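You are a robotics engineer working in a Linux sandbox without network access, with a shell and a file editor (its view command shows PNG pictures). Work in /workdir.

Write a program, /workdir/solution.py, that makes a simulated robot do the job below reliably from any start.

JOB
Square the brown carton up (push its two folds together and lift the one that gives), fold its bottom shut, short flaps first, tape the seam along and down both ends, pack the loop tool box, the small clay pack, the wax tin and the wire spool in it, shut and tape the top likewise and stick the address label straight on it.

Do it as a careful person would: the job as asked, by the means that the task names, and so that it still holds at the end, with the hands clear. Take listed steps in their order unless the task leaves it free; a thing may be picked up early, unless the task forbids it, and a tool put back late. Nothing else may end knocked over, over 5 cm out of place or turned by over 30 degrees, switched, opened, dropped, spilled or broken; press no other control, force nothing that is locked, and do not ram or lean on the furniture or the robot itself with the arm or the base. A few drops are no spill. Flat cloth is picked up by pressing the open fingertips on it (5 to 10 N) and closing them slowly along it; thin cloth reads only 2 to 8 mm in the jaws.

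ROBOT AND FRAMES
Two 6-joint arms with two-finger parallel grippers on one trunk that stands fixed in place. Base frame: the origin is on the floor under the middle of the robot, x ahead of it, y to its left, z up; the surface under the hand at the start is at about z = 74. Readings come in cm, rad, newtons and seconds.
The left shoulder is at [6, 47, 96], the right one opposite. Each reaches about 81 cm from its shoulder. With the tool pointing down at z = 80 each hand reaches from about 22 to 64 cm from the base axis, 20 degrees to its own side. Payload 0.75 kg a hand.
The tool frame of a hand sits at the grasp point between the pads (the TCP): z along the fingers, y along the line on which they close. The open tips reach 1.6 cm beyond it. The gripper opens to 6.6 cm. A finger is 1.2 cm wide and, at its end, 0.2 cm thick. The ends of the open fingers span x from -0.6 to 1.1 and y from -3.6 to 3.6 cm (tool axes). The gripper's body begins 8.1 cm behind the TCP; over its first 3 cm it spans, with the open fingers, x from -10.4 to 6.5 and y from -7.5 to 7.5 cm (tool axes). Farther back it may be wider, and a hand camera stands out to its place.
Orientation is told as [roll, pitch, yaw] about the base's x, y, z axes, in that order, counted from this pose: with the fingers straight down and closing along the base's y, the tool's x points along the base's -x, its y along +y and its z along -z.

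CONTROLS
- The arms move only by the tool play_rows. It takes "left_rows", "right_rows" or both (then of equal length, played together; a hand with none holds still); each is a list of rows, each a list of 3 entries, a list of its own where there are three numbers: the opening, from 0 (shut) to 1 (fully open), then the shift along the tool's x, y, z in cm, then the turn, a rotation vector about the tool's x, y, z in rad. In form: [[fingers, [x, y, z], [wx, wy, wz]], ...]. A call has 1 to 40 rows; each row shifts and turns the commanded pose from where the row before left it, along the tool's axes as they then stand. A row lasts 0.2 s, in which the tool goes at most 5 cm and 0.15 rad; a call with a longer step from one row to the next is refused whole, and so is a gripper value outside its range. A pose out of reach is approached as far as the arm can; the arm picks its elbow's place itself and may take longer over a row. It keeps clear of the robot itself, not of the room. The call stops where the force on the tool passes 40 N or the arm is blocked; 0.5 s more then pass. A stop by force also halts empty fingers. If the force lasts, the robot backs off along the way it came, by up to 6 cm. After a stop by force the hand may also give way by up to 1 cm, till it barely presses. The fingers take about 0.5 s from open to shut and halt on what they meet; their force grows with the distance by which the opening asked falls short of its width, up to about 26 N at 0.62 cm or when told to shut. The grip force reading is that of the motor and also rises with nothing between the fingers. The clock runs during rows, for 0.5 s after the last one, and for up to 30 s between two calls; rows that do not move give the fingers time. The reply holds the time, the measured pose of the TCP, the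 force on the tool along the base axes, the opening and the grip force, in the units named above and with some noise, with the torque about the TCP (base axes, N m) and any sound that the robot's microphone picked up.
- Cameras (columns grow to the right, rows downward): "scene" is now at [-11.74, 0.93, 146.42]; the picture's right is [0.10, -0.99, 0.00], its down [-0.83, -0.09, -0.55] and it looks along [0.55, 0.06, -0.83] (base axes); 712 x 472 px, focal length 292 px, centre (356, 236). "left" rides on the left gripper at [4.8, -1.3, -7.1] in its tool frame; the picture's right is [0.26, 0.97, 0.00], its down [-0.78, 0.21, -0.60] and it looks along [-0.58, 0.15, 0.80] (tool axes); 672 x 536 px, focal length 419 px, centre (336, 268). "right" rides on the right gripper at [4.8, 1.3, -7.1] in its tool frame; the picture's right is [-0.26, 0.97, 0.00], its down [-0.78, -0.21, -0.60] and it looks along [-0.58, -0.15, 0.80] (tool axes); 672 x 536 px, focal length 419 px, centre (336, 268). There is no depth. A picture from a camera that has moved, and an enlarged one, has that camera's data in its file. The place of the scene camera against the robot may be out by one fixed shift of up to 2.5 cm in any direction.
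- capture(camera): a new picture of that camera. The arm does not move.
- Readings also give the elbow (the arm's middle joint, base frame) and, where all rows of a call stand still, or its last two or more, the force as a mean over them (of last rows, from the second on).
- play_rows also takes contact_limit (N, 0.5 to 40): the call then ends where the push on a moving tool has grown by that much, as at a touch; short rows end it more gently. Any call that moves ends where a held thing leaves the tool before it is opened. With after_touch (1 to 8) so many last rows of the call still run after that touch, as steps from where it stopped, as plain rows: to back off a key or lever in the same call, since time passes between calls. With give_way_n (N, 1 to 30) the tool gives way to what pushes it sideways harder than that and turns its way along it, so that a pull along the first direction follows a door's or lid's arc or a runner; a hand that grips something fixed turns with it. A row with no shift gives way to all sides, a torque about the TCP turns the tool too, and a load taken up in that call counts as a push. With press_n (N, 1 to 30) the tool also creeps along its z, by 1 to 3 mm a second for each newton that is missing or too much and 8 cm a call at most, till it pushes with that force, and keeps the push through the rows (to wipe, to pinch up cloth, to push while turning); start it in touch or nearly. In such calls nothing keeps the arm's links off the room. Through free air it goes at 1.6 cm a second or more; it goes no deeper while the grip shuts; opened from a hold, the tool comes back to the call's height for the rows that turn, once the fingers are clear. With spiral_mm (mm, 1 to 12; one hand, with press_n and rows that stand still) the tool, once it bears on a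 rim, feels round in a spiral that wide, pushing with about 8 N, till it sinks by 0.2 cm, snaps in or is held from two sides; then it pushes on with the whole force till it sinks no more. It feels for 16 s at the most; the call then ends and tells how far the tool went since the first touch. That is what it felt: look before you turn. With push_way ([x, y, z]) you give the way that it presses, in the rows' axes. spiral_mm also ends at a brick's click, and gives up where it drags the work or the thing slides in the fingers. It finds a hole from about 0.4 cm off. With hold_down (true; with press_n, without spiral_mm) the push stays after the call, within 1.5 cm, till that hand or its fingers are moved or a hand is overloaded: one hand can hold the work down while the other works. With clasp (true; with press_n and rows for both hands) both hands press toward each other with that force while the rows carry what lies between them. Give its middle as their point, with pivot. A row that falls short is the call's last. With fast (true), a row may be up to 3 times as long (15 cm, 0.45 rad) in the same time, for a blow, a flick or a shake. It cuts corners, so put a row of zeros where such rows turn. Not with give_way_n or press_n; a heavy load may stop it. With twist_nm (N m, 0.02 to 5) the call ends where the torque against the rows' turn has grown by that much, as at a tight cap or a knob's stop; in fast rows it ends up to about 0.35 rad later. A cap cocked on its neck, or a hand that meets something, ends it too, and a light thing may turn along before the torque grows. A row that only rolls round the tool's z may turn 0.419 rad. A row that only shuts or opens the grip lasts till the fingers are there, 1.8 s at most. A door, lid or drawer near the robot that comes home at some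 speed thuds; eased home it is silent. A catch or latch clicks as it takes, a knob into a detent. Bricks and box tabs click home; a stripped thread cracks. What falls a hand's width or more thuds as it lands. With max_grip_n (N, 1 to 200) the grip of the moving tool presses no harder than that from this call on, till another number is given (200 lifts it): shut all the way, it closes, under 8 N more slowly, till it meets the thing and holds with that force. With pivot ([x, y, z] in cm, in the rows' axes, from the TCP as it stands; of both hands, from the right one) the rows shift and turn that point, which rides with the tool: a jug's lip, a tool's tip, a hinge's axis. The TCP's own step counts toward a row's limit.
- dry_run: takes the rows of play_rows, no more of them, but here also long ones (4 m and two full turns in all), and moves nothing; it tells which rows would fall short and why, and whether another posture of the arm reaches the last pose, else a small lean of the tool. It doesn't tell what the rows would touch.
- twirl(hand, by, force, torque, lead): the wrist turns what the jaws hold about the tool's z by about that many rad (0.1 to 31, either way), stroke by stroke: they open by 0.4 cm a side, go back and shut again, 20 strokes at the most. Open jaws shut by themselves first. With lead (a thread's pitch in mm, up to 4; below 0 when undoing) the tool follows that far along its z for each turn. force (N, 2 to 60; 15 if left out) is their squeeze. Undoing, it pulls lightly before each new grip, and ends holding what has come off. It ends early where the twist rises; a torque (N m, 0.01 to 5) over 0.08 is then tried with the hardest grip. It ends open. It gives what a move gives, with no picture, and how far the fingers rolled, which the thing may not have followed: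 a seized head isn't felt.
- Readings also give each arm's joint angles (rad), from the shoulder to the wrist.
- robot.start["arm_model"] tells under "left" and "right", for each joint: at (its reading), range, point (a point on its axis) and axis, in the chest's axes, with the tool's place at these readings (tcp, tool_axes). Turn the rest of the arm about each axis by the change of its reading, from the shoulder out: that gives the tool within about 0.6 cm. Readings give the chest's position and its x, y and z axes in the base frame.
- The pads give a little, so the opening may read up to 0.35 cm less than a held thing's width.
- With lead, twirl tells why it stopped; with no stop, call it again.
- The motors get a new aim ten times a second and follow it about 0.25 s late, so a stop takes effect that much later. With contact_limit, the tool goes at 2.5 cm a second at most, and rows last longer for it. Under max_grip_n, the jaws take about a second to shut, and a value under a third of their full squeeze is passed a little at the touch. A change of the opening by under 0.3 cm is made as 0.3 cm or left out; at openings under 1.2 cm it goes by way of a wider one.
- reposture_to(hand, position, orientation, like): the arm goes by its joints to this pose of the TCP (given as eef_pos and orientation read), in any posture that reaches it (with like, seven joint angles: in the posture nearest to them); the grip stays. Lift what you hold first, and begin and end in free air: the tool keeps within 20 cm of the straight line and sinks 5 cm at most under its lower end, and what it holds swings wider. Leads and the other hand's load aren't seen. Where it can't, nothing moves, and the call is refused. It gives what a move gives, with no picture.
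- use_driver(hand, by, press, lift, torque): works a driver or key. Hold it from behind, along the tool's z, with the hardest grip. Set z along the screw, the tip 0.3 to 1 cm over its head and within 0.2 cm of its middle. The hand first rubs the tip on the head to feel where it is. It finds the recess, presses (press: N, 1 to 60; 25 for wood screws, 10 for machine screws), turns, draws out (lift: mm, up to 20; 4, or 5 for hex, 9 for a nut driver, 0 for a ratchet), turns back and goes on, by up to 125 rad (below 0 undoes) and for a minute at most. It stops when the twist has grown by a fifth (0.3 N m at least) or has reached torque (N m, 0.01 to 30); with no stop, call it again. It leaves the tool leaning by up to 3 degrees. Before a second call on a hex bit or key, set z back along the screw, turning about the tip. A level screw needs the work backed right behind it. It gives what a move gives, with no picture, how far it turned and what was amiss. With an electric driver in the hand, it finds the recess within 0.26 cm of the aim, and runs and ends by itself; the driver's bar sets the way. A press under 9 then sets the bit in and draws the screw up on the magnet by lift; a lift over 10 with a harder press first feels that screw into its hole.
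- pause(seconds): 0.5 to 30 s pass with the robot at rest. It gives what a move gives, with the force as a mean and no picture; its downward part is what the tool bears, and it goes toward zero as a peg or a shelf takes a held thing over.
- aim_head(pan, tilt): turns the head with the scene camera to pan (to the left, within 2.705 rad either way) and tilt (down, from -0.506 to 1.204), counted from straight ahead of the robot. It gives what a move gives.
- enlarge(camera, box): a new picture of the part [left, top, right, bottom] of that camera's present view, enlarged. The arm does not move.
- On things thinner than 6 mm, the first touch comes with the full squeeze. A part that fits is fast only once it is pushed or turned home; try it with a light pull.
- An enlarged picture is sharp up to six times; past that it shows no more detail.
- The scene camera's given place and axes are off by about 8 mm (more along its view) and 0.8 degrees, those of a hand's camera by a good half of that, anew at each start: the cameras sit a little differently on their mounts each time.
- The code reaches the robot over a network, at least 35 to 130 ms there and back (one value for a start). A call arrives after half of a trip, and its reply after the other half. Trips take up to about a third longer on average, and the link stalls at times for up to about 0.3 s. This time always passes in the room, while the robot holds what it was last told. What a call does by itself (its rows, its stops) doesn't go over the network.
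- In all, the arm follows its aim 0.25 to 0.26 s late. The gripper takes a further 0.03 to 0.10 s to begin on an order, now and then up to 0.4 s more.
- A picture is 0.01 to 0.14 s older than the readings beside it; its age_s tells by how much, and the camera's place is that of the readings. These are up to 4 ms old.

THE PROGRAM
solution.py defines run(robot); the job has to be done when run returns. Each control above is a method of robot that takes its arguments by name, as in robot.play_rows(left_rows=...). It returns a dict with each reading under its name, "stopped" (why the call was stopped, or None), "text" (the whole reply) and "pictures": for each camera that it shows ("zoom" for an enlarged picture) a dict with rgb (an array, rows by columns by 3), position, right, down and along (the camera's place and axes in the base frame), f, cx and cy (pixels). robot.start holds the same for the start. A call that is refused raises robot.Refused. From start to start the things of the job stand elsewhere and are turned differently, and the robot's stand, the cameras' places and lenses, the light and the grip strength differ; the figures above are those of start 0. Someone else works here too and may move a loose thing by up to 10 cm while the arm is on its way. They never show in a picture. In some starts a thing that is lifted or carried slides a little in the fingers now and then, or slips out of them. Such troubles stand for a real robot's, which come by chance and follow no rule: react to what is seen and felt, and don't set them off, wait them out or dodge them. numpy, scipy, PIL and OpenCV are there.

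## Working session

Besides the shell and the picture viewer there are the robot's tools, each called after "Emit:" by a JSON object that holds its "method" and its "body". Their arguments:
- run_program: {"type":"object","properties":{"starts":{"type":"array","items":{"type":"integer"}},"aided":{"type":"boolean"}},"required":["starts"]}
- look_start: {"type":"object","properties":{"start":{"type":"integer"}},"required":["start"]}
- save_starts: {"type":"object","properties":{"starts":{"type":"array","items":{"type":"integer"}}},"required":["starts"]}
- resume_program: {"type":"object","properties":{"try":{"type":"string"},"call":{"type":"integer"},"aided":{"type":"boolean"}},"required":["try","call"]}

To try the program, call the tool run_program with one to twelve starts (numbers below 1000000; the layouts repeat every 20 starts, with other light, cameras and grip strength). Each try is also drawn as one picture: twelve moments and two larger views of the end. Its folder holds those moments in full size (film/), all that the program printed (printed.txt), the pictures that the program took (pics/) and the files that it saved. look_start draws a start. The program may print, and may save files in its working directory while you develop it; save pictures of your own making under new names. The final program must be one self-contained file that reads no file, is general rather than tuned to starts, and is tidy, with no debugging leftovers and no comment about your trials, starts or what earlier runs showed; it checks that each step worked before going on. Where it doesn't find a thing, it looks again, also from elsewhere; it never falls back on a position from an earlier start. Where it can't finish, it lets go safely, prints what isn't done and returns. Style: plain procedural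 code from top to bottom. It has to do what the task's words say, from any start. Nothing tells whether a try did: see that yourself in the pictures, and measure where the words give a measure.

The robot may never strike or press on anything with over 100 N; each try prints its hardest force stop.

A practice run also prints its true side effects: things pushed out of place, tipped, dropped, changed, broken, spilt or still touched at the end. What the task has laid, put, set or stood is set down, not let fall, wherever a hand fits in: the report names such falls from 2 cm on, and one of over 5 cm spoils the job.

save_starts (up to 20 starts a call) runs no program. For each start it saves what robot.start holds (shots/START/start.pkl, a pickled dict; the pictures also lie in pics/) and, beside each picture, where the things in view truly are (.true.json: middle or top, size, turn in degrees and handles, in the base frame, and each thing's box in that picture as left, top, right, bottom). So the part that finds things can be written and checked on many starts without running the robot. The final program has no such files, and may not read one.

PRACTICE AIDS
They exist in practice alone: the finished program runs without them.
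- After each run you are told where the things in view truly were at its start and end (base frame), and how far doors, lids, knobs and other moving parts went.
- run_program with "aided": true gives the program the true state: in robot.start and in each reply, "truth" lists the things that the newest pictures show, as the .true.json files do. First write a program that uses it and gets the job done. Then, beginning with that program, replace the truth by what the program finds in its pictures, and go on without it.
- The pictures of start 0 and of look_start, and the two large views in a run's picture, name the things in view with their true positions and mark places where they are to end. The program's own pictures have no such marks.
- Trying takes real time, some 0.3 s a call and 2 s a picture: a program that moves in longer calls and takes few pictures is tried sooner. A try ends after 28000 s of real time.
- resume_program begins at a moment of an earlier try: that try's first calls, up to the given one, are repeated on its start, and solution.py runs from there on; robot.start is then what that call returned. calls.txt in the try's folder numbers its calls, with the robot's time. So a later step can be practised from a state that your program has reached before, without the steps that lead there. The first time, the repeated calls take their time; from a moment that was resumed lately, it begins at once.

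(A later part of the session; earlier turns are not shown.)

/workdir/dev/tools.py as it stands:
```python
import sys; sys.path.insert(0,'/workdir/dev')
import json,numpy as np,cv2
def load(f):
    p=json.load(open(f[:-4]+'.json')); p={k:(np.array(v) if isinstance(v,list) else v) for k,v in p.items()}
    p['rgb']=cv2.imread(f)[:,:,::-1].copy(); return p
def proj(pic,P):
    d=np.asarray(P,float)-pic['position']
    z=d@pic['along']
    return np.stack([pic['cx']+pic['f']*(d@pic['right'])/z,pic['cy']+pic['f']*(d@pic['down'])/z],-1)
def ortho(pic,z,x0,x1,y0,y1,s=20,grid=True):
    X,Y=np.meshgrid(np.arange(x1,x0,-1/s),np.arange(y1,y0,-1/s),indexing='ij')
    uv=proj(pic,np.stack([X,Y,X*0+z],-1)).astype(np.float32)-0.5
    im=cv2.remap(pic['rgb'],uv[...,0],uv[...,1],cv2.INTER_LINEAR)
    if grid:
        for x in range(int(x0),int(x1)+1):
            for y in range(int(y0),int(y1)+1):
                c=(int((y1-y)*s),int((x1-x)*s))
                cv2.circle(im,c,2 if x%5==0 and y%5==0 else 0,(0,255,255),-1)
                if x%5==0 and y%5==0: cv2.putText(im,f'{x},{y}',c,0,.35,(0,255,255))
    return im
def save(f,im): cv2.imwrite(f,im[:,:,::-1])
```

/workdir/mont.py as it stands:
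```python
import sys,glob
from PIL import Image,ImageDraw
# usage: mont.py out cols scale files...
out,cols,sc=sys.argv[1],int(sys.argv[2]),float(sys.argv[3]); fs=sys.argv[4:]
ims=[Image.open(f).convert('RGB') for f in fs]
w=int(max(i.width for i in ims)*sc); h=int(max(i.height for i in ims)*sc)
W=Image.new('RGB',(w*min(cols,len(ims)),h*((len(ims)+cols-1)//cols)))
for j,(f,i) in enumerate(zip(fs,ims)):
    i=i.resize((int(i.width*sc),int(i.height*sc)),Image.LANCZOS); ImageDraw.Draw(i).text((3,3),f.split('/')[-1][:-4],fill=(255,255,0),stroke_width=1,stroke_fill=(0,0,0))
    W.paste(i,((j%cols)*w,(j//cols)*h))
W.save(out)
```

```bash
cd /workdir; grep -v -E "^(left_|chest|head|right_elbow|right_joint)" runs/007_start0/printed.txt
```

```text
right [ 30 -30  90] [-0.21  0.01 -0.73] [-0.98  1.26  0.13] [0.621, -0.03, 0.0, 2.199, 0.0, 1.0, 0.618] [3.5, 3.1, -0.2] None
rep 2.0 [29.79, -29.99, 89.27] [-0.017, 0.022, 0.002] [3.5, 3.1, -0.2] 6.61 0.0 None []
zero 2.7 [29.79, -30.03, 89.24] [-0.015, 0.022, 0.002] [4.0, 3.8, -0.5] 6.61 0.0 None []
zero 3.5 [29.78, -30.04, 89.23] [-0.015, 0.022, 0.002] [3.8, 3.3, -0.1] 6.61 0.0 None []
zero 4.2 [29.8, -30.04, 89.23] [-0.015, 0.022, 0.002] [3.0, 2.2, -1.0] 6.61 0.2 None []
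time_s: 4.2
right_eef_pos: [29.8, -30.04, 89.23]
right_orientation: [-0.015, 0.022, 0.002]
right_contact_force: [3.0, 2.2, -1.0]
right_mean force: [3.85, 3.19, -0.72]
right_wrist_torque: [-0.05, 0.14, -0.04]
right_width: 6.61
right_grasp_force: 0.2
right joints allow a turn about the tool's z of: [2.443, -3.665]
dict_keys(['stopped', 'text', 'time_s', 'left_eef_pos', 'left_orientation', 'left_contact_force', 'left_mean force', 'left_wrist_torque', 'left_width', 'left_grasp_force', 'left_joint angles', 'left_elbow', 'right_eef_pos', 'right_orientation', 'right_contact_force', 'right_mean force', 'right_wrist_torque', 'right_width', 'right_grasp_force', 'right_joint angles', 'right_elbow', "right joints allow a turn about the tool's z of", 'chest position', 'chest axes', 'head pan, tilt', 'pictures'])
up 5.1 [29.72, -30.1, 93.87] [-0.021, 0.027, 0.002] [-0.5, -0.1, -3.5] 6.61 0.1 None []
down 6.1 [29.88, -30.0, 90.2] [0.0, 0.0, 0.002] [1.2, -0.4, 2.6] 6.61 0.1 None []
up 7.0 [29.52, -30.38, 93.81] [-0.021, 0.028, 0.002] [-0.7, 0.5, -3.3] 6.61 0.1 None []
down 8.0 [29.95, -30.13, 90.2] [0.0, 0.0, 0.002] [1.3, 1.7, 2.4] 6.61 0.0 None []
up 8.9 [29.68, -30.31, 93.93] [-0.021, 0.028, 0.002] [-0.8, 0.1, -3.7] 6.61 0.0 None []
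down 9.9 [29.95, -30.12, 90.24] [0.0, 0.0, 0.002] [0.3, 0.3, 2.4] 6.61 0.0 None []
up.3 10.6 [29.95, -30.12, 90.12] [-0.002, 0.002, 0.002] [0.6, 0.4, 0.6] 6.61 0.1 None []
up.3 11.4 [29.78, -30.25, 90.13] [-0.007, 0.011, 0.002] [0.3, -1.1, -1.3] 6.61 0.1 None []
up.3 12.1 [29.55, -30.35, 90.16] [-0.016, 0.021, 0.002] [-1.2, -0.8, -2.7] 6.61 0.1 None []
up.3 12.8 [29.51, -30.35, 90.28] [-0.017, 0.024, 0.002] [-1.4, -0.7, -3.6] 6.61 0.0 None []
up.3 13.6 [29.66, -30.27, 90.59] [-0.017, 0.024, 0.002] [-0.9, 0.0, -3.5] 6.61 0.0 None []
up.3 14.3 [29.58, -30.31, 90.68] [-0.021, 0.03, 0.002] [-0.3, 0.0, -5.3] 6.61 0.0 None []
up.3 15.1 [29.59, -30.26, 90.94] [-0.021, 0.03, 0.002] [0.0, 0.1, -3.2] 6.61 0.1 None []
up.3 15.8 [29.54, -30.18, 91.14] [-0.021, 0.03, 0.002] [1.2, -0.9, -4.0] 6.61 0.2 None []
y.3 16.6 [29.62, -30.0, 91.31] [-0.019, 0.026, 0.002] [0.4, -0.5, -3.5] 6.61 0.0 None []
y.3 17.3 [29.67, -29.73, 91.53] [-0.016, 0.021, 0.002] [-1.6, -0.8, -2.4] 6.61 0.1 None []
y.3 18.1 [29.65, -29.43, 91.64] [-0.014, 0.017, 0.0] [-1.7, -1.5, -2.8] 6.61 0.1 None []
y.3 18.8 [29.7, -29.09, 91.84] [-0.01, 0.012, 0.002] [-2.8, -2.8, -2.2] 6.61 0.1 None []
y.3 19.6 [29.85, -28.75, 92.07] [-0.005, 0.007, 0.002] [-3.9, -3.0, -2.5] 6.61 0.0 None []
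y.3 20.3 [29.83, -28.53, 92.12] [-0.005, 0.007, 0.002] [-3.5, -3.2, -0.8] 6.61 0.1 None []
y.3 21.1 [29.76, -28.24, 92.03] [-0.007, 0.009, 0.0] [-3.6, -3.1, -1.4] 6.61 0.1 None []
y.3 21.8 [29.79, -27.91, 92.11] [-0.005, 0.005, 0.002] [-3.5, -2.7, -1.1] 6.61 0.2 None []
y-.3 22.5 [29.8, -27.92, 92.12] [-0.005, 0.005, 0.002] [-0.7, 0.3, 0.1] 6.61 0.0 None []
y-.3 23.3 [29.87, -28.16, 91.97] [-0.007, 0.009, 0.002] [2.6, 2.1, 2.7] 6.61 0.1 None []
y-.3 24.0 [29.87, -28.46, 91.89] [-0.011, 0.012, 0.002] [3.2, 3.4, 0.1] 6.61 0.0 None []
y-.3 24.8 [29.81, -28.75, 91.68] [-0.014, 0.017, 0.002] [3.8, 3.4, -0.8] 6.61 0.0 None []
y-.3 25.5 [29.8, -29.05, 91.6] [-0.016, 0.021, 0.002] [5.4, 4.2, -0.7] 6.61 0.1 None []
y-.3 26.3 [29.87, -29.34, 91.61] [-0.016, 0.021, 0.002] [4.7, 3.8, 0.2] 6.61 0.1 None []
y-.3 27.0 [29.87, -29.64, 91.61] [-0.016, 0.021, 0.002] [4.5, 3.9, -0.4] 6.61 0.0 None []
y-.3 27.8 [29.83, -29.86, 91.53] [-0.017, 0.022, 0.002] [4.0, 3.5, 0.4] 6.61 0.1 None []
down 29.1 [30.14, -29.84, 80.49] [-0.004, 0.004, 0.003] [1.2, -0.5, 2.0] 0.0 19.5 None []
touch 33.3 [30.06, -30.03, 75.56] [-0.005, 0.006, 0.003] [-0.5, -1.3, 5.6] 0.0 19.4 stopped in row 18 (right hand): the force on the tool changed by as much as was asked; the commanded pose now lies on the row's line, as far along as the tool got []
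time_s: 33.3
right_eef_pos: [30.06, -30.03, 75.56]
right_orientation: [-0.005, 0.006, 0.003]
right_contact_force: [-0.5, -1.3, 5.6]
right_wrist_torque: [0.03, -0.13, 0.03]
right_width: 0.0
right_grasp_force: 19.4
right joints allow a turn about the tool's z of: [2.443, -3.665]
stopped in row 18 (right hand): the force on the tool changed by as much as was asked; the commanded pose now lies on the row's line, as far along as the tool got
zero 34.5 [30.05, -30.02, 75.57] [-0.004, 0.006, 0.003] [-0.4, -1.5, 1.1] 0.0 19.6 None []
zero 35.6 [30.05, -30.02, 75.57] [-0.004, 0.006, 0.003] [-0.9, 0.2, 0.3] 0.0 19.2 None []
push.5 37.0 [30.09, -30.01, 75.55] [-0.004, 0.004, 0.003] [-4.0, -2.7, 16.0] 0.0 19.7 None []
push.5 38.3 [30.11, -30.02, 75.53] [-0.002, 0.004, 0.003] [-11.3, -8.4, 37.0] 0.0 19.4 None []
push.5 39.1 [30.09, -30.08, 75.57] [-0.004, 0.007, 0.002] [2.1, 0.6, 4.3] 0.08 2.1 stopped in row 2 (right hand): the force on the tool passed its limit at 49 N (the readings are from after the stop); the commanded pose is now the measured one []
push.5 40.5 [30.11, -30.09, 75.55] [-0.002, 0.005, 0.002] [-4.9, -3.5, 18.8] 0.06 1.6 None []
push.5 42.0 [30.1, -30.09, 75.56] [-0.002, 0.007, 0.002] [-0.9, -0.8, 8.5] 0.06 2.0 stopped in row 4 (right hand): the force on the tool passed its limit at 41 N (the readings are from after the stop); the commanded pose is now the measured one []
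push.5 43.4 [30.11, -30.09, 75.55] [0.0, 0.006, 0.002] [-5.5, -5.1, 17.2] 0.06 1.7 None []
back.5 44.7 [30.09, -30.09, 75.56] [0.0, 0.007, 0.002] [-2.5, 0.2, 2.9] 0.06 1.5 None []
back.5 46.0 [29.92, -30.24, 75.58] [-0.007, 0.016, 0.004] [0.3, 0.7, -3.0] 0.0 0.0 None []
back.5 47.4 [29.77, -30.33, 75.93] [-0.012, 0.025, 0.004] [-0.3, -0.6, -4.0] 0.0 0.1 None []
back.5 48.7 [29.82, -30.3, 76.44] [-0.012, 0.023, 0.004] [0.1, 0.7, -3.1] 0.0 0.0 None []
back.5 50.1 [29.83, -30.28, 76.85] [-0.011, 0.021, 0.004] [1.0, 1.0, -4.4] 0.0 0.1 None []
back.5 51.4 [29.82, -30.31, 77.36] [-0.01, 0.023, 0.003] [0.3, 1.2, -3.0] 0.0 0.1 None []
back.5 52.8 [29.89, -30.35, 77.91] [-0.009, 0.021, 0.002] [0.8, 1.8, -3.4] 0.0 0.0 None []
back.5 54.1 [29.81, -30.4, 78.28] [-0.01, 0.023, 0.002] [2.3, 0.1, -4.6] 0.0 0.0 None []
back.5 55.5 [29.73, -30.44, 78.79] [-0.012, 0.026, 0.002] [-1.4, -0.7, -3.1] 0.0 0.0 None []
back.5 56.8 [29.75, -30.42, 79.33] [-0.012, 0.026, 0.002] [-0.9, -0.9, -4.5] 0.0 0.0 None []
press 59.4 [30.42, -29.99, 77.2] [0.005, -0.002, 0.002] [0.5, -0.4, 3.1] 0.0 0.0 None []
time_s: 59.4
right_eef_pos: [30.42, -29.99, 77.2]
right_orientation: [0.005, -0.002, 0.002]
right_contact_force: [0.5, -0.4, 3.1]
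right_mean force: [-0.69, -0.83, 1.12]
right_wrist_torque: [-0.08, 0.1, -0.04]
right_width: 0.0
right_grasp_force: 0.0
right joints allow a turn about the tool's z of: [2.443, -3.665]
stops so far: 2, the hardest at 49 N
zero 60.5 [30.41, -29.99, 77.18] [0.003, -0.002, 0.002] [0.0, -0.7, 2.3] 0.0 0.2 None []
zero 61.6 [30.4, -30.0, 77.17] [0.003, 0.0, 0.002] [-0.1, 0.1, 2.5] 0.0 0.2 None []
up 62.6 [29.69, -30.39, 80.98] [-0.012, 0.026, 0.002] [-0.7, -1.3, -3.4] 0.0 0.0 None []
{'stopped': None, 'text': 'right hand would fall short: row 1, 2 (row 1: joint 2 at its end (1 is at the shoulder); short by 6.8 cm and 0.0 rad; no clear posture reaches the last pose from here)', 'right hand would fall short': 'row 1, 2 (row 1: joint 2 at its end (1 is at the shoulder); short by 6.8 cm and 0.0 rad; no clear posture reaches the last pose from here)', 'pictures': {}}
```

```bash
cd /workdir
cat > dev/motion.py <<'EOF'
import re
import numpy as np
import cv2
from scipy.spatial.transform import Rotation as Rot

HANDS = ('left', 'right')
DOWN = np.diag([-1.0, 1.0, -1.0])
UP = np.array([0.0, 0.0, 1.0])
SHOULDER = {'left': np.array([6.0, 47.0, 96.0]), 'right': np.array([6.0, -47.0, 96.0])}
SIGN = {'left': -1, 'right': 1}
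Q_LOW = np.array([-3.054, -1.815, 0.035, -3.054, -1.8326, -3.054])
Q_HIGH = np.array([3.054, 1.2217, 3.1067, 3.054, 2.199, 3.054])
HAND_LENGTH = 19.97
S = {}


class Failure(Exception):
    pass


def vec(*v): return np.array(v, float)
def unit(v): return np.asarray(v, float) / np.linalg.norm(v)
def turn(v): return Rot.from_rotvec(np.asarray(v, float)).as_matrix()
def rotvec(R): return Rot.from_matrix(R).as_rotvec()
def rx(d): return turn([np.radians(d), 0, 0])
def ry(d): return turn([0, np.radians(d), 0])
def rz(d): return turn([0, 0, np.radians(d)])


def axes(z, x=None, y=None):
    z = unit(z)
    if x is None:
        x = np.cross(y, z)
    x = unit(np.asarray(x, float) - z * np.dot(x, z))
    return np.stack([x, np.cross(z, x), z], 1)


def fk(hand, q):
    s = SIGN[hand]
    d = np.degrees(q)
    A = rz(s * d[0]) @ ry(d[1])
    B = A @ ry(d[2])
    R = B @ rz(s * d[3]) @ ry(d[4]) @ rz(s * d[5])
    return SHOULDER[hand] + A @ vec(6, 0, 30) + B[:, 2] * 30 + R[:, 2] * HAND_LENGTH, R


def ik(hand, p, R):
    s = SIGN[hand]
    w = np.asarray(p) - R[:, 2] * HAND_LENGTH - SHOULDER[hand]
    upper, offset = np.hypot(6, 30), np.arctan2(6, 30)
    c = (w @ w - upper ** 2 - 900) / (60 * upper)
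    if abs(c) > 1:
        return []
    bend = np.arccos(c)
    q0 = np.arctan2(w[1], w[0])
    q1 = np.arctan2(np.hypot(w[0], w[1]), w[2]) - np.arctan2(30 * np.sin(bend), upper + 30 * c) - offset
    q2 = bend + offset
    M = (turn([0, 0, q0]) @ turn([0, q1 + q2, 0])).T @ R
    out = []
    for k in (1, -1):
        q = vec(s * q0, q1, q2, s * np.arctan2(k * M[1, 2], k * M[0, 2]), k * np.arccos(np.clip(M[2, 2], -1, 1)),
                s * np.arctan2(k * M[2, 1], -k * M[2, 0]))
        if (q >= Q_LOW).all() and (q <= Q_HIGH).all():
            out.append(q)
    return out


def note(reply):
    for key, value in reply.items():
        if key != 'pictures':
            S['read'][key] = value
    return reply


def pose(hand):
    r = S['read']
    return np.array(r[hand + '_eef_pos']), Rot.from_euler('xyz', r[hand + '_orientation']).as_matrix() @ DOWN


def joints(hand): return np.delete(S['read'][hand + '_joint angles'], 2)
def width(hand): return S['read'][hand + '_width']
def force(hand): return np.array(S['read'][hand + '_contact_force'])


def begin(robot):
    S.clear()
    S['read'] = {}
    note(robot.start)
    S['aim'] = {h: pose(h) for h in HANDS}
    S['grip'] = {h: 1.0 for h in HANDS}


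def swing(robot, hand, p, R, like=None):
    args = {} if like is None else {'like': np.insert(like, 2, 0).tolist()}
    angles = Rot.from_matrix(R @ DOWN).as_euler('xyz')
    reply = note(robot.reposture_to(hand=hand, position=np.asarray(p, float).tolist(), orientation=angles.tolist(), **args))
    S['aim'][hand] = pose(hand) if reply['stopped'] else (np.array(p, float), R)
    return reply


def line(a, b, step=3.0, angle=0.12, count=None):
    w = rotvec(a[1].T @ b[1])
    if count is None:
        count = int(max(1, np.ceil(np.linalg.norm(b[0] - a[0]) / step), np.ceil(np.linalg.norm(w) / angle)))
    return [(a[0] + (b[0] - a[0]) * t, a[1] @ turn(w * t)) for t in np.arange(1, count + 1) / count]


def play(robot, paths, **options):
    """Plays lists of commanded poses, one row each, and keeps track of where the command ends."""
    count = max(len(p) for p in paths.values())
    paths = {h: list(p) + [p[-1]] * (count - len(p)) for h, p in paths.items()}
    for first in range(0, count, 40):
        rows, trail = {}, {}
        for h, path in paths.items():
            trail[h] = [S['aim'][h]] + path[first:first + 40]
            rows[h + '_rows'] = [[float(S['grip'][h]), (a[1].T @ (b[0] - a[0])).tolist(), rotvec(a[1].T @ b[1]).tolist()]
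                                 for a, b in zip(trail[h], trail[h][1:])]
        reply = note(robot.play_rows(**rows, **options))
        why = reply['stopped']
        for h in paths:
            S['aim'][h] = trail[h][-1]
            if why:
                row = re.search(r'row (\d+)', why)
                if row and "row's line" in why:
                    a, b = trail[h][int(row[1]) - 1:int(row[1]) + 1]
                    d = b[0] - a[0]
                    t = (pose(h)[0] - a[0]) @ d / max(d @ d, 1e-9)
                    S['aim'][h] = (a[0] + t * d, a[1] @ turn(rotvec(a[1].T @ b[1]) * np.clip(t, 0, 1)))
                else:
                    S['aim'][h] = pose(h)
        if why:
            break
    return reply


def move(robot, hand, p=None, R=None, step=3.0, angle=0.12, **options):
    a = S['aim'][hand]
    b = (a[0] if p is None else np.array(p, float), a[1] if R is None else R)
    return play(robot, {hand: line(a, b, step, angle)}, **options)


def shift(robot, hand, d, **options):
    return move(robot, hand, S['aim'][hand][0] + np.asarray(d, float), **options)


def grip(robot, hand, opening, rows=2, **options):
    S['grip'][hand] = opening
    return play(robot, {hand: [S['aim'][hand]] * rows}, **options)


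def settle(robot, hand, p, R, times=2):
    for _ in range(times):
        q, Q = pose(hand)
        a = S['aim'][hand]
        move(robot, hand, a[0] + 0.8 * (p - q), turn(0.8 * rotvec(R @ Q.T)) @ a[1])


def project(pic, P):
    d = np.asarray(P, float) - pic['position']
    z = d @ pic['along']
    return np.stack([pic['cx'] + pic['f'] * (d @ pic['right']) / z, pic['cy'] + pic['f'] * (d @ pic['down']) / z], -1)
EOF
cat > dev/dbg.py <<'EOF'
import pickle,json,os,sys,traceback
import numpy as np
from motion import *
np.set_printoptions(precision=2,suppress=True,linewidth=200)
class Counter:
    def __init__(s,robot,n=0): s._r=robot; s.n=n; s.start=robot.start; s.Refused=robot.Refused
    def __getattr__(s,name):
        f=getattr(s._r,name)
        def g(**k):
            s.n+=1
            r=f(**k)
            if 'truth' in r: T.clear(); T.update({t['name']:t for t in r['truth']})
            if r.get('stopped'): log(f'  [{s.n}] STOP',r['stopped'][:150])
            extra=[l for l in r['text'].split('\n') if l and not l.startswith(('left_','right_','time_s','chest','head pan','right joints','left joints','stopped','stops so','taken')) and 'times; it has' not in l]
            if extra and name!='dry_run': log(f'  [{s.n}] TEXT',extra)
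            return r
        return g
T={}
_log=[None]
def log(*a):
    if _log[0] is None: _log[0]=open('log.txt','w')
    print(*a,file=_log[0],flush=True)
def st(tag,*hands):
    for h in hands or HANDS:
        p,R=pose(h); a=S['aim'][h]
        log(tag,h[0],'p',p,'e',p-a[0],'er',np.degrees(rotvec(R@a[1].T)).round(1),'F',force(h),'T',np.array(S['read'][h+'_wrist_torque']),'w',width(h),'q',joints(h))
def snap(robot,tag,P=None,h=25,cam='scene'):
    if cam=='scene' and P is not None:
        if 'scenepic' not in S: S['scenepic']={k:v for k,v in robot.capture(camera='scene')['pictures']['scene'].items() if k!='rgb'}
        pic=S['scenepic']; u,v=project(pic,P); r=h*pic['f']/((np.array(P)-pic['position'])@pic['along'])
        p=robot.enlarge(camera='scene',box=[int(max(0,u-r*1.5)),int(max(0,v-r)),int(min(712,u+r*1.5)),int(min(472,v+r))])['pictures']['zoom']
    else: p=robot.capture(camera=cam)['pictures'][cam]
    os.makedirs('s',exist_ok=True)
    cv2.imwrite(f's/{robot.n:04d}_{tag}.png',p['rgb'][:,:,::-1])
    json.dump({k:(v.tolist() if hasattr(v,'tolist') else v) for k,v in p.items() if k!='rgb'},open(f's/{robot.n:04d}_{tag}.json','w'))
    return p
def angles(tag):
    log(tag,{n[13:].replace(' flap','').replace(' ','_'):t['now'] for n,t in T.items() if 'now' in t}, {k:T['brown carton inside'][k] for k in ('top','yaw')} if 'brown carton inside' in T else '')
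def drive(robot,stages):
    resumed=robot.start.get('time_s',1)!=0
    if resumed:
        src,name=open('/workdir/resume.txt').read().split()[:2]
        n,state,t=pickle.load(open(f'/workdir/runs/{src}/ck_{name}.pkl','rb'))
        robot=Counter(robot,n); S.clear(); S.update(state); T.update(t)
        names=[s.__name__ for s in stages]
        stages=stages[names.index(name)+1:]
    else:
        robot=Counter(robot); begin(robot); T.update({t['name']:t for t in robot.start.get('truth',[])})
    try:
        for s in stages:
            log('==',s.__name__,robot.n,S['read']['time_s'])
            s(robot)
            pickle.dump((robot.n,S,T),open(f'ck_{s.__name__}.pkl','wb'))
            log('== done',s.__name__,'call',robot.n)
    except Exception:
        log(traceback.format_exc()); print('EXC',traceback.format_exc()[-300:])
EOF
cat > solution.py <<'EOF'
import sys; sys.path.insert(0,'/workdir/dev')
from dbg import *
def park(robot):
    swing(robot,'right',[30,-50,105],DOWN); swing(robot,'left',[30,50,105],DOWN)
    note(robot.aim_head(pan=-0.15,tilt=0.8))
def pick(robot):
    R=rz(10.5-90+90)@DOWN
    P=vec(44.8,-41.75,76.4)
    move(robot,'right',P+[0,0,12],R); settle(robot,'right',P+[0,0,10],R)
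    snap(robot,'pre',cam='right')
    move(robot,'right',S['aim']['right'][0]*[1,1,0]+[0,0,76.2],step=1.5); st('down','right')
    snap(robot,'down',cam='right')
    grip(robot,'right',0,4); st('shut','right')
    snap(robot,'shut',cam='right'); snap(robot,'shut',P,15)
    shift(robot,'right',[0,0,8],step=1); st('lift','right')
    snap(robot,'lift',cam='right'); snap(robot,'lift',P+[0,0,5],15)
    note(robot.pause(seconds=10))
    snap(robot,'lift',cam='right'); snap(robot,'lift',P+[0,0,5],15)
def run(robot): drive(robot,[park,pick])
EOF
cat > see.sh <<'EOF'
#!/bin/bash
# see.sh [cols] [scale] [glob] : log + montage of newest run
d=$(ls -d /workdir/runs/* | sort -V | tail -1); echo $d; cat $d/log.txt | cut -c1-260 | tail -${TAIL:-70}
python3 /workdir/mont.py /workdir/v/a.png ${1:-3} ${2:-0.7} $d/s/${3:-*}.png
EOF
chmod +x see.sh
```

```text
(no output)
```

Emit:
{"method": "run_program", "body": {"starts": [0], "aided": true}}

```text
start 0: the program ran to its end; ended at 26 s after 19 calls; force stops 0; side effects: kit gun was pushed out of place; kit gun is still touched; picture: runs/008_start0/film.png
truly, at the start (base frame, cm): loop tool box middle [46.4, 32.8, 75.2], turned 85.0 degrees; brown carton inside top [46.0, -1.6, 81.8], turned -110.0 degrees; small clay pack middle [29.3, 13.8, 75.6], turned 82.0 degrees; wax tin middle [46.7, 15.9, 75.3], turned -165.0 degrees; wire spool middle [64.1, 35.3, 75.7], turned 173.0 degrees; address label middle [60.9, 23.7, 81.5], turned -104.0 degrees; lid middle [46.0, 52.5, 84.6], turned -90.0 degrees; shellac tub middle [46.0, 52.5, 79.4], turned -90.0 degrees; brown carton back bottom flap middle [36.8, -14.3, 75.1], turned to 0.0 degrees (shut 90.0, open 0.0); label feeder middle [63.5, 23.1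, 77.7], turned -104.0 degrees; brown carton front bottom flap middle [41.8, -0.2, 74.2], turned to 0.0 degrees (shut 90.0, open 0.0); brown carton back wall middle [45.0, -17.2, 75.1], turned to 178.0 degrees (shut 90.0, open 0.0); brown carton left bottom flap middle [43.4, 3.0, 74.8], turned to 0.0 degrees (shut 90.0, open 0.0); brown carton left wall middle [51.1, 0.3, 74.8], turned to 2.0 degrees (shut 90.0, open 0.0); brown carton back top flap middle [53.1, -20.1, 75.1], turned to 0.0 degrees (shut 90.0, open 0.0); brown carton front top flap middle [58.1, -5.9, 74.2], turned to 0.0 degrees (shut 90.0, open 0.0)
truly, at the end (base frame, cm): loop tool box middle [46.4, 32.8, 75.2], turned 85.0 degrees; brown carton inside top [46.0, -1.6, 81.8], turned -110.0 degrees; small clay pack middle [29.3, 13.8, 75.6], turned 82.0 degrees; wax tin middle [46.7, 15.9, 75.3], turned -165.0 degrees; wire spool middle [64.1, 35.3, 75.7], turned 173.0 degrees; address label middle [60.9, 23.7, 81.5], turned -104.0 degrees; red tape gun middle [48.6, -39.7, 81.6], turned 4.0 degrees; lid middle [46.0, -62.0, 84.6], turned -90.0 degrees; clay slip tub middle [46.0, -62.0, 79.4], turned -90.0 degrees; brown carton right top flap middle [51.6, -23.2, 74.4], turned to -0.0 degrees (shut 90.0, open 0.0); brown carton back top flap middle [53.1, -20.1, 75.1], turned to 0.0 degrees (shut 90.0, open 0.0); lid middle [46.0, 52.5, 84.6], turned -90.0 degrees; brown carton back wall middle [45.0, -17.2, 75.1], turned to 178.0 degrees (shut 90.0, open 0.0); brown carton back bottom flap middle [36.8, -14.3, 75.1], turned to 0.0 degrees (shut 90.0, open 0.0); shellac tub middle [46.0, 52.5, 79.4], turned -90.0 degrees; lid middle [78.0, -51.0, 84.6], turned -90.0 degrees
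truly, parts that move: brown carton back bottom flap turns from 90 (shut) to 0 (open) degrees: 0 at the start, 0 to 0 on the way, 0 at the end; brown carton front bottom flap turns from 90 (shut) to 0 (open) degrees: 0 at the start, 0 to 0 on the way, 0 at the end; brown carton back wall turns from 90 (shut) to 0 (open) degrees: 178 at the start, 178 to 178 on the way, 178 at the end; brown carton left bottom flap turns from 90 (shut) to 0 (open) degrees: 0 at the start, 0 to 0 on the way, 0 at the end; brown carton left wall turns from 90 (shut) to 0 (open) degrees: 2 at the start, 2 to 2 on the way, 2 at the end; brown carton back top flap turns from 90 (shut) to 0 (open) degrees: 0 at the start, 0 to 0 on the way, 0 at the end; brown carton front top flap turns from 90 (shut) to 0 (open) degrees: 0 at the start, 0 to 0 on the way, 0 at the end; brown carton right top flap turns from 90 (shut) to 0 (open) degrees: -0 at the start, -0 to -0 on the way, -0 at the end
```

```bash
cd /workdir; ./see.sh 4 0.65
```

```text
/workdir/runs/008_start0
== park 0 0.0
== done park call 3
== pick 3 4.7
down r p [ 45.14 -41.6   76.22] e [-0.04 -0.13  0.02] er [-0.2  0.3  0.1] F [ 0.1 -0.6  3.9] T [0.05 0.06 0.14] w 6.61 q [ 0.14  0.52  1.93  0.    0.69 -0.05]
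shut r p [ 45.14 -41.41  76.08] e [-0.04  0.06 -0.12] er [-0.2  0.2  0.3] F [-0.4  0.4  5.7] T [ 0.01 -0.15  0.06] w 2.3 q [ 0.14  0.52  1.93  0.    0.68 -0.05]
lift r p [ 44.03 -41.67  81.81] e [-1.15 -0.2  -2.39] er [-0.6  3.4  0.2] F [-0.5  0.5 -8.5] T [-0.08  0.05  0.01] w 2.21 q [ 0.14  0.38  1.91  0.    0.89 -0.05]
== done pick call 19
```

View /workdir/v/a.png

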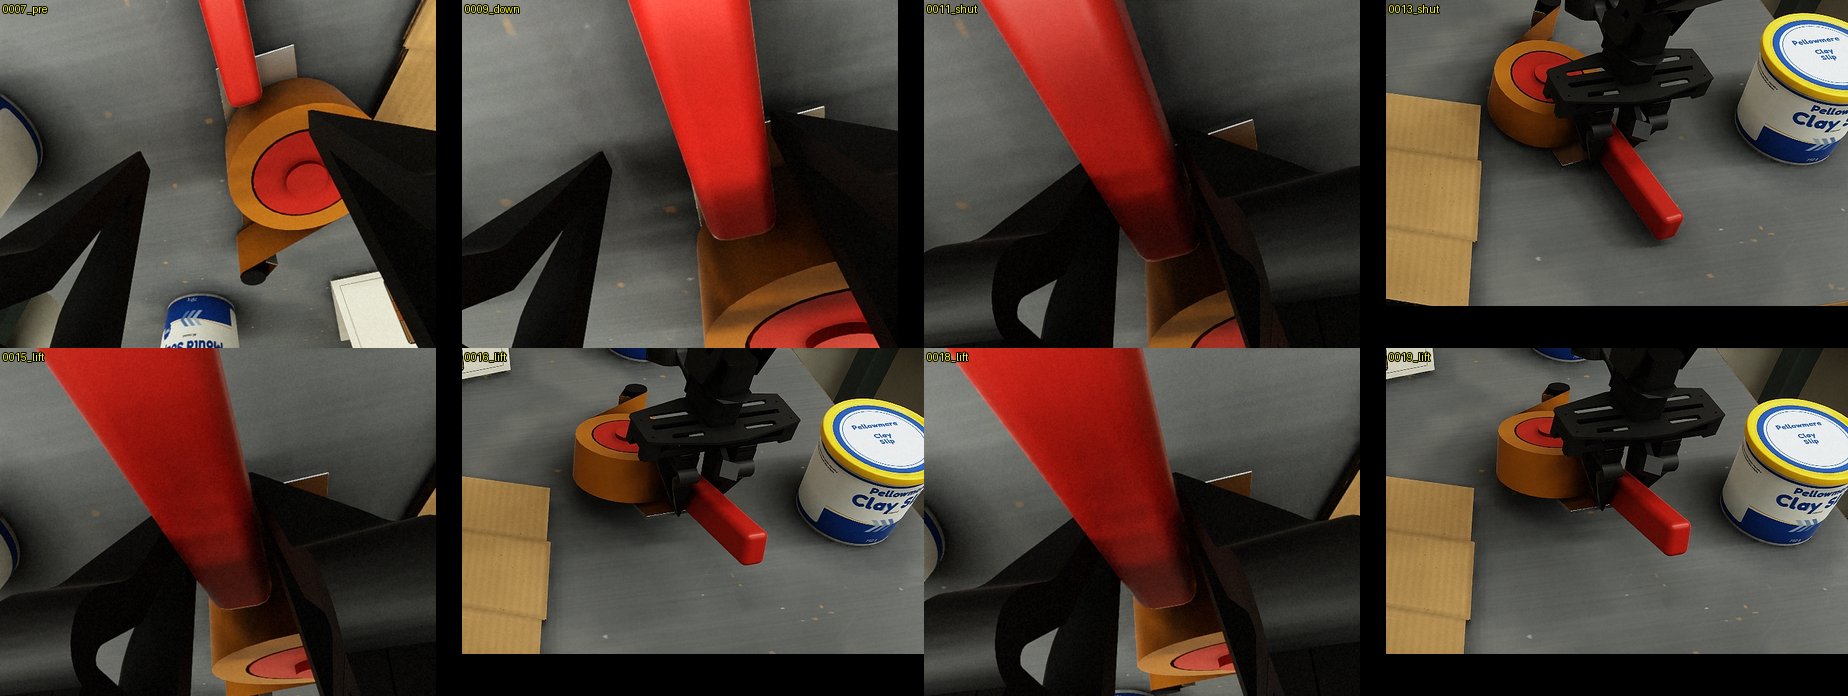

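```bash
cd /workdir; cat > solution.py <<'EOF'
import sys; sys.path.insert(0,'/workdir/dev')
from dbg import *
ROLLER=vec(-18.8,-3.73,-0.7)
def gunpose(c,lean,travel=vec(-1,0,0)):
    z=np.cross(travel,UP); a=np.radians(lean)
    R=axes(z,x=UP*np.cos(a)+travel*np.sin(a))
    return np.array(c)-R@ROLLER,R
def park(robot):
    swing(robot,'right',[30,-50,105],DOWN); swing(robot,'left',[30,50,105],DOWN)
    note(robot.aim_head(pan=-0.15,tilt=0.8))
def pick(robot):
    R=rz(10.5)@DOWN
    P=vec(44.8,-40.5,76.4)
    move(robot,'right',P+[0,0,12],R); settle(robot,'right',P+[0,0,10],R)
    move(robot,'right',S['aim']['right'][0]*[1,1,0]+[0,0,76.2],step=1.5); st('down','right')
    grip(robot,'right',0,4); st('shut','right')
    snap(robot,'shut',cam='right')
    shift(robot,'right',[-3,0,25],step=5); st('lift','right')
    p,R=gunpose([48,-20,90],10)
    log(ik('right',p,R))
    swing(robot,'right',p,R); st('hang','right')
    snap(robot,'hang',cam='right'); snap(robot,'hang',[48,-20,100],20)
def hold(robot):
    S['grip']['left']=0
    move(robot,'left',[44,8,90],rz(0)@DOWN)
    move(robot,'left',[46,2,80],rz(-90)@DOWN)
    shift(robot,'left',[0,0,-6],step=.4,contact_limit=8); st('hold','left')
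    shift(robot,'left',[0,0,-.7]); st('hold','left')
def tape(robot):
    move(robot,'right',*gunpose([52,-16,81],10)); st('pre','right')
    V=[45,-16,82]
    snap(robot,'pre',V,12)
    shift(robot,'right',[0,0,-8],step=.4,contact_limit=8); st('touch','right')
    shift(robot,'right',[0,0,-.5]); st('touch','right')
    snap(robot,'touch',V,12)
    for i in range(3):
        shift(robot,'right',[-4,0,0],step=.5); st('pull','right')
        snap(robot,'pull',V,12)
def lift(robot):
    V=[45,-16,82]
    for i in range(3):
        shift(robot,'right',[0,0,2.5],step=.5); st('lift','right')
        snap(robot,'lift',V,12)
def run(robot): drive(robot,[park,pick,hold,tape,lift])
EOF
```

```text
(no output)
```

Emit:
{"method": "run_program", "body": {"starts": [0]}}

```text
start 0: the program ran to its end; ended at 43 s after 35 calls; force stops 0; side effects: kit carton left bottom is still touched; kit gun is still touched; picture: runs/009_start0/film.png
truly, at the start (base frame, cm): loop tool box middle [46.4, 32.8, 75.2], turned 85.0 degrees; brown carton inside top [46.0, -1.6, 81.8], turned -110.0 degrees; small clay pack middle [29.3, 13.8, 75.6], turned 82.0 degrees; wax tin middle [46.7, 15.9, 75.3], turned -165.0 degrees; wire spool middle [64.1, 35.3, 75.7], turned 173.0 degrees; address label middle [60.9, 23.7, 81.5], turned -104.0 degrees; lid middle [46.0, 52.5, 84.6], turned -90.0 degrees; shellac tub middle [46.0, 52.5, 79.4], turned -90.0 degrees; brown carton back bottom flap middle [36.8, -14.3, 75.1], turned to 0.0 degrees (shut 90.0, open 0.0); label feeder middle [63.5, 23.1, 77.7], turned -104.0 degrees; brown carton front bottom flap middle [41.8, -0.2, 74.2], turned to 0.0 degrees (shut 90.0, open 0.0); brown carton back wall middle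 [45.0, -17.2, 75.1], turned to 178.0 degrees (shut 90.0, open 0.0); brown carton left bottom flap middle [43.4, 3.0, 74.8], turned to 0.0 degrees (shut 90.0, open 0.0); brown carton left wall middle [51.1, 0.3, 74.8], turned to 2.0 degrees (shut 90.0, open 0.0); brown carton back top flap middle [53.1, -20.1, 75.1], turned to 0.0 degrees (shut 90.0, open 0.0); brown carton front top flap middle [58.1, -5.9, 74.2], turned to 0.0 degrees (shut 90.0, open 0.0)
truly, at the end (base frame, cm): brown carton middle [49.9, -2.9, 74.2], turned -110.0 degrees; loop tool box middle [46.4, 32.8, 75.2], turned 85.0 degrees; brown carton inside top [46.0, -1.5, 81.8], turned -110.0 degrees; small clay pack middle [29.3, 13.8, 75.6], turned 82.0 degrees; wax tin middle [46.7, 15.9, 75.3], turned -165.0 degrees; wire spool middle [64.1, 35.3, 75.7], turned 173.0 degrees; address label middle [60.9, 23.7, 81.5], turned -104.0 degrees; brown carton left bottom flap middle [43.4, 3.1, 74.8], turned to 0.3 degrees (shut 90.0, open 0.0); brown carton left wall middle [51.1, 0.4, 74.8], turned to 2.0 degrees (shut 90.0, open 0.0); brown carton front bottom flap middle [41.8, 0.0, 74.2], turned to 0.0 degrees (shut 90.0, open 0.0); red tape gun middle [44.4, -17.6, 104.2], turned 107.0 degrees; brown carton left top flap middle [58.9, -2.4, 74.8], turned to 0.0 degrees (shut 90.0, open 0.0); brown carton back bottom flap middle [36.8, -14.2, 75.1], turned to 0.0 degrees (shut 90.0, open 0.0); brown carton back wall middle [44.9, -17.0, 75.1], turned to 178.0 degrees (shut 90.0, open 0.0); brown carton back top flap middle [53.1, -19.9, 75.1], turned to 0.0 degrees (shut 90.0, open 0.0); label feeder middle [63.5, 23.1, 77.7], turned -104.0 degrees
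truly, parts that move: brown carton back bottom flap turns from 90 (shut) to 0 (open) degrees: 0 at the start, 0 to 0 on the way, 0 at the end; brown carton front bottom flap turns from 90 (shut) to 0 (open) degrees: 0 at the start, 0 to 0.1 on the way, 0 at the end; brown carton back wall turns from 90 (shut) to 0 (open) degrees: 178 at the start, 178 to 178 on the way, 178 at the end; brown carton left bottom flap turns from 90 (shut) to 0 (open) degrees: 0 at the start, 0 to 0.3 on the way, 0.3 at the end; brown carton left wall turns from 90 (shut) to 0 (open) degrees: 2 at the start, 2 to 2.1 on the way, 2 at the end; brown carton back top flap turns from 90 (shut) to 0 (open) degrees: 0 at the start, 0 to 0 on the way, 0 at the end; brown carton front top flap turns from 90 (shut) to 0 (open) degrees: 0 at the start, 0 to 0 on the way, 0 at the end; brown carton left top flap turns from 90 (shut) to 0 (open) degrees: 0 at the start, 0 to 0 on the way, 0 at the end
```

```bash
cd /workdir; ./see.sh 4 0.65
```

```text
/workdir/runs/009_start0
== park 0 0.0
== done park call 3
== pick 3 4.7
down r p [ 45.19 -40.26  76.24] e [-0.08 -0.08  0.04] er [-0.2  0.3  0.2] F [ 0.6 -0.1  3.8] T [0.03 0.05 0.08] w 6.61 q [ 0.17  0.52  1.92  0.    0.69 -0.02]
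shut r p [ 45.13 -40.23  76.11] e [-0.14 -0.05 -0.09] er [-0.   0.3  0.3] F [-1.5  0.5  7.2] T [-0.29 -0.16  0.08] w 2.18 q [ 0.17  0.52  1.92  0.01  0.69 -0.03]
lift r p [ 42.22 -40.54  99.05] e [-0.05 -0.36 -2.15] er [-0.5  3.2  0.2] F [-0.4 -0.3 -7.3] T [-0.08  0.11  0.01] w 2.18 q [ 0.17  0.08  1.71  0.    1.39 -0.01]
[array([0.18, 0.35, 1.66, 1.65, 1.41, 0.95]), array([ 0.18,  0.35,  1.66, -1.49, -1.41, -2.2 ])]
hang r p [ 48.75 -19.32 106.52] e [ 0.34 -0.02 -2.64] er [-1.9  2.9  0.5] F [ 6.1  0.3 -5.6] T [-0.14  0.1   0.17] w 2.18 q [0.18 0.4  1.66 1.62 1.41 0.95]
== done pick call 14
== hold 14 16.7
  [17] TEXT ['left hand out of reach, approached as far as the arm can: row 11 (row 11: joint 2 at its end (1 is at the shoulder); short by 0.6 cm and 0.0 rad)']
hold l p [46.37  2.04 77.85] e [0.37 0.04 3.85] er [-1. -1. -0.] F [-4.5  5.1  5.4] T [ 0.12  0.08 -0.01] w 0.0 q [ 0.84  1.2   0.48 -0.    1.43 -0.73]
hold l p [46.25  2.13 76.93] e [0.25 0.13 3.63] er [-0.9 -0.9 -0. ] F [-2.1  4.1  5.3] T [ 0.09  0.05 -0.04] w 0.0 q [ 0.84  1.21  0.51 -0.    1.41 -0.73]
== done hold call 18
== tape 18 27.5
pre r p [ 53.47 -17.22 102.38] e [ 1.06 -1.92  2.22] er [ 2.4  2.7 -2.1] F [ -3.3 -11.8  18.7] T [0.26 0.97 0.71] w 2.49 q [0.21 0.61 1.51 1.74 1.38 0.87]
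  [21] STOP stopped in row 6 (right hand): the force on the tool changed by as much as was asked; the commanded pose now lies on the row's line, as far along as t
touch r p [ 53.93 -17.32 102.02] e [ 1.52 -2.02  0.  ] er [ 3.4  3.6 -2.9] F [ 0.1 -0.5 -0.3] T [0.24 0.11 0.08] w 2.52 q [0.21 0.63 1.5  1.76 1.38 0.88]
touch r p [ 53.93 -17.33 102.  ] e [ 1.52 -2.03  0.48] er [ 3.4  3.8 -2.9] F [-0.9 -2.4  1.8] T [0.1  0.33 0.23] w 2.52 q [0.21 0.63 1.5  1.76 1.38 0.88]
pull r p [ 51.25 -18.24 102.4 ] e [ 2.84 -2.94  0.88] er [ 4.4  2.6 -5.2] F [ 9.6 -6.5  4.5] T [ 0.03 -0.1  -0.05] w 2.38 q [0.2  0.53 1.68 1.81 1.38 0.77]
pull r p [ 47.49 -17.96 103.18] e [ 3.08 -2.66  1.66] er [ 4.7  0.8 -5.3] F [10.7 -5.3  6.2] T [ 0.19 -0.48 -0.25] w 2.18 q [0.23 0.42 1.85 1.84 1.38 0.67]
pull r p [ 43.41 -17.53 103.43] e [ 3.   -2.23  1.91] er [ 4.6 -1.1 -5.4] F [11.3 -3.9  4.4] T [ 0.35 -0.97 -0.46] w 2.44 q [0.27 0.32 2.01 1.88 1.37 0.57]
== done tape call 29
== lift 29 38.0
lift r p [ 42.12 -16.68 103.08] e [ 1.71 -1.38 -0.94] er [ 2.1  5.2 -2.8] F [ 1.8  0.7 -7.6] T [0.11 0.06 0.05] w 2.21 q [0.29 0.3  2.02 1.83 1.35 0.7 ]
lift r p [ 42.25 -16.73 105.47] e [ 1.84 -1.43 -1.05] er [ 2.1  5.4 -2.8] F [ 0.4  0.1 -7.1] T [0.12 0.05 0.12] w 2.21 q [0.28 0.26 1.99 1.81 1.33 0.78]
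lift r p [ 42.39 -16.92 108.06] e [ 1.98 -1.62 -0.96] er [ 2.   5.4 -2.7] F [ 0.4  0.8 -8.7] T [0.12 0.07 0.08] w 2.21 q [0.28 0.21 1.96 1.79 1.32 0.86]
== done lift call 35
```

View /workdir/v/a.png

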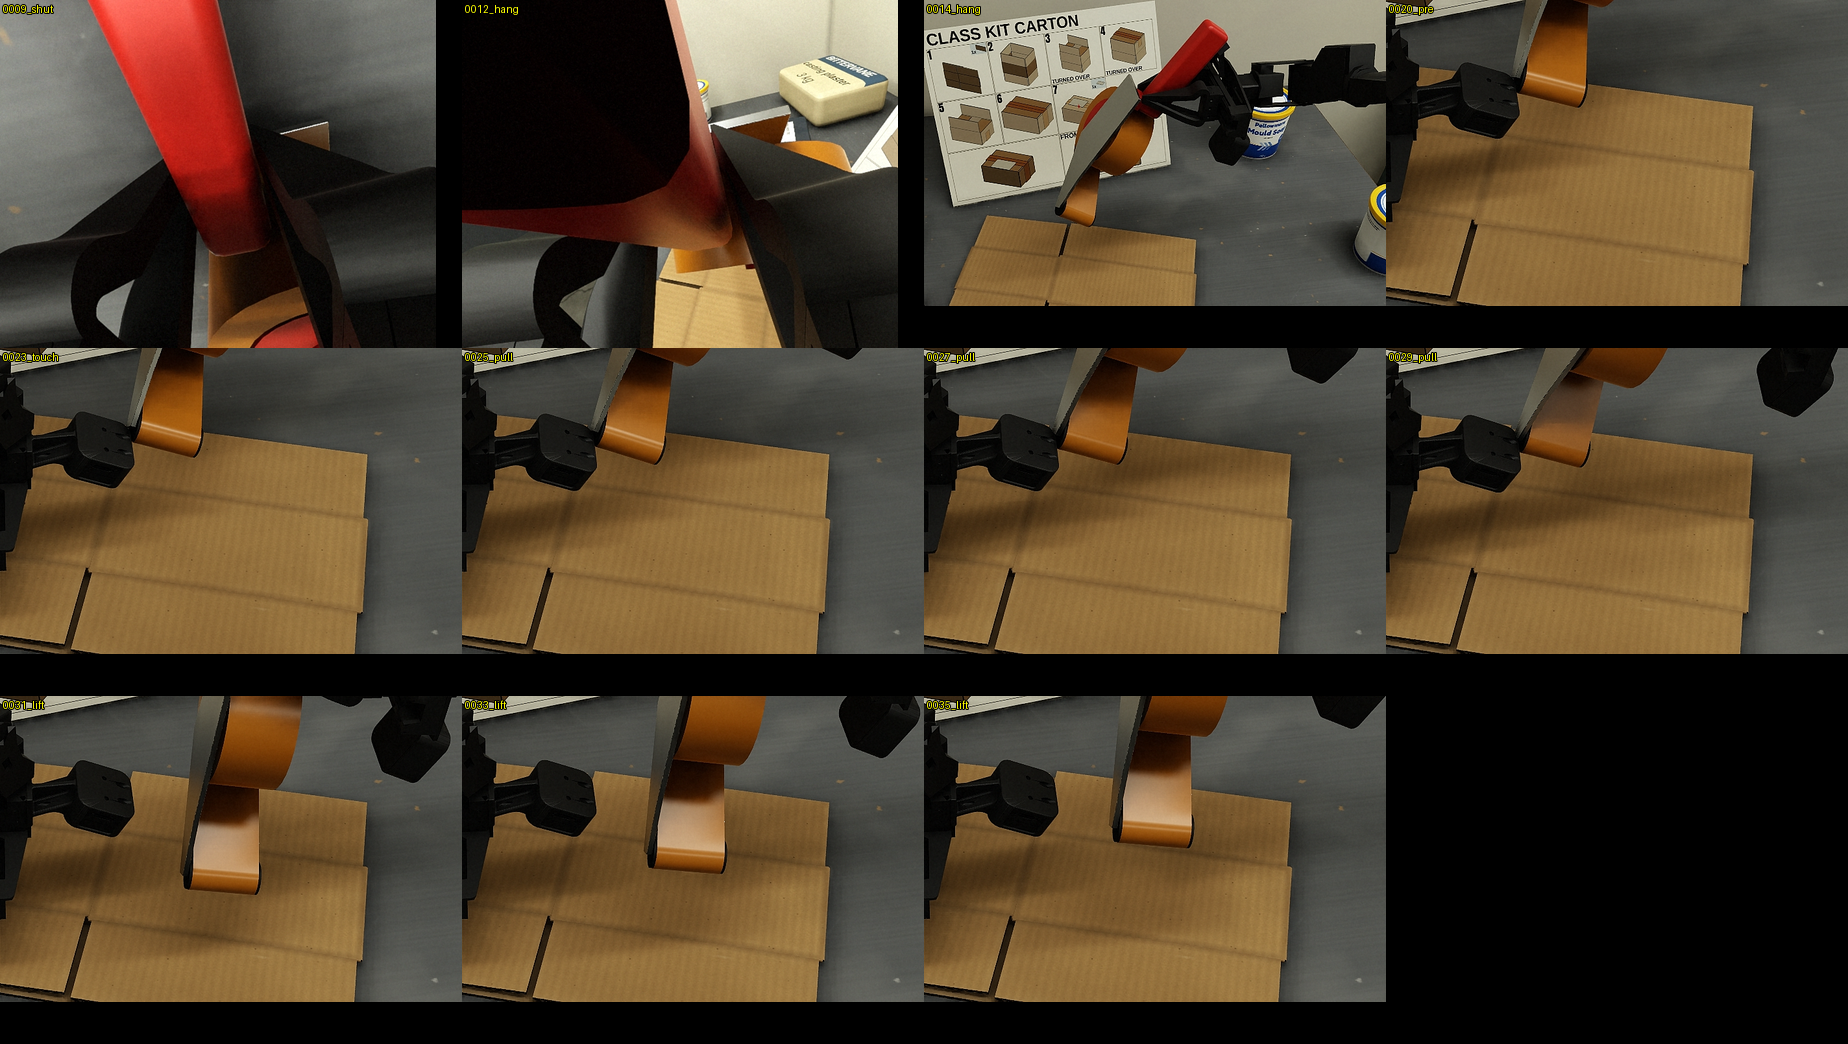

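```bash
cd /workdir; python3 - <<'EOF'
s=open('solution.py').read()
a=s.index("    shift(robot,'right',[-3,0,25]"); b=s.index("def tape(")
s=s[:a]+'''    p0,R0=S['aim']['right']
    nose=vec(-19.5,-3.73,2.3); N=p0+R0@nose; path=[]
    for t in np.linspace(0,1,13)[1:]:
        R=R0@ry(-0*t)
        R=rz(-10.5*t)@turn(R0[:,0]*np.radians(-90*t))@R0
        R=ry(55*min(1,t*1.3))@R
        path.append((N+[0,0,1.0*min(1,3*t)+8*max(0,t-.6)/.4]-R@nose,R))
        log(path[-1][0],ik('right',*path[-1]))
    full=[]; a=S['aim']['right']
    for b in path: full+=line(a,b,4.5,.145); a=b
    play(robot,{'right':full[:len(full)//2]}); snap(robot,'half',[52,-40,85],20)
    play(robot,{'right':full[len(full)//2:]}); snap(robot,'up',[52,-40,85],20)
    p,R=gunpose([48,-20,88],10)
    move(robot,'right',p,R); st('hang','right')
    snap(robot,'hang',cam='right'); snap(robot,'hang',[48,-20,100],20)
def hold(robot):
    S['grip']['left']=0
    move(robot,'left',[48,8,90],rx(-30)@DOWN)
    move(robot,'left',[48,1,80])
    shift(robot,'left',[0,0,-6],step=.4,contact_limit=8); st('hold','left')
    shift(robot,'left',[0,0,-1]); st('hold','left')
'''+s[b:]
open('solution.py','w').write(s)
EOF
```

```text
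(no output)
```

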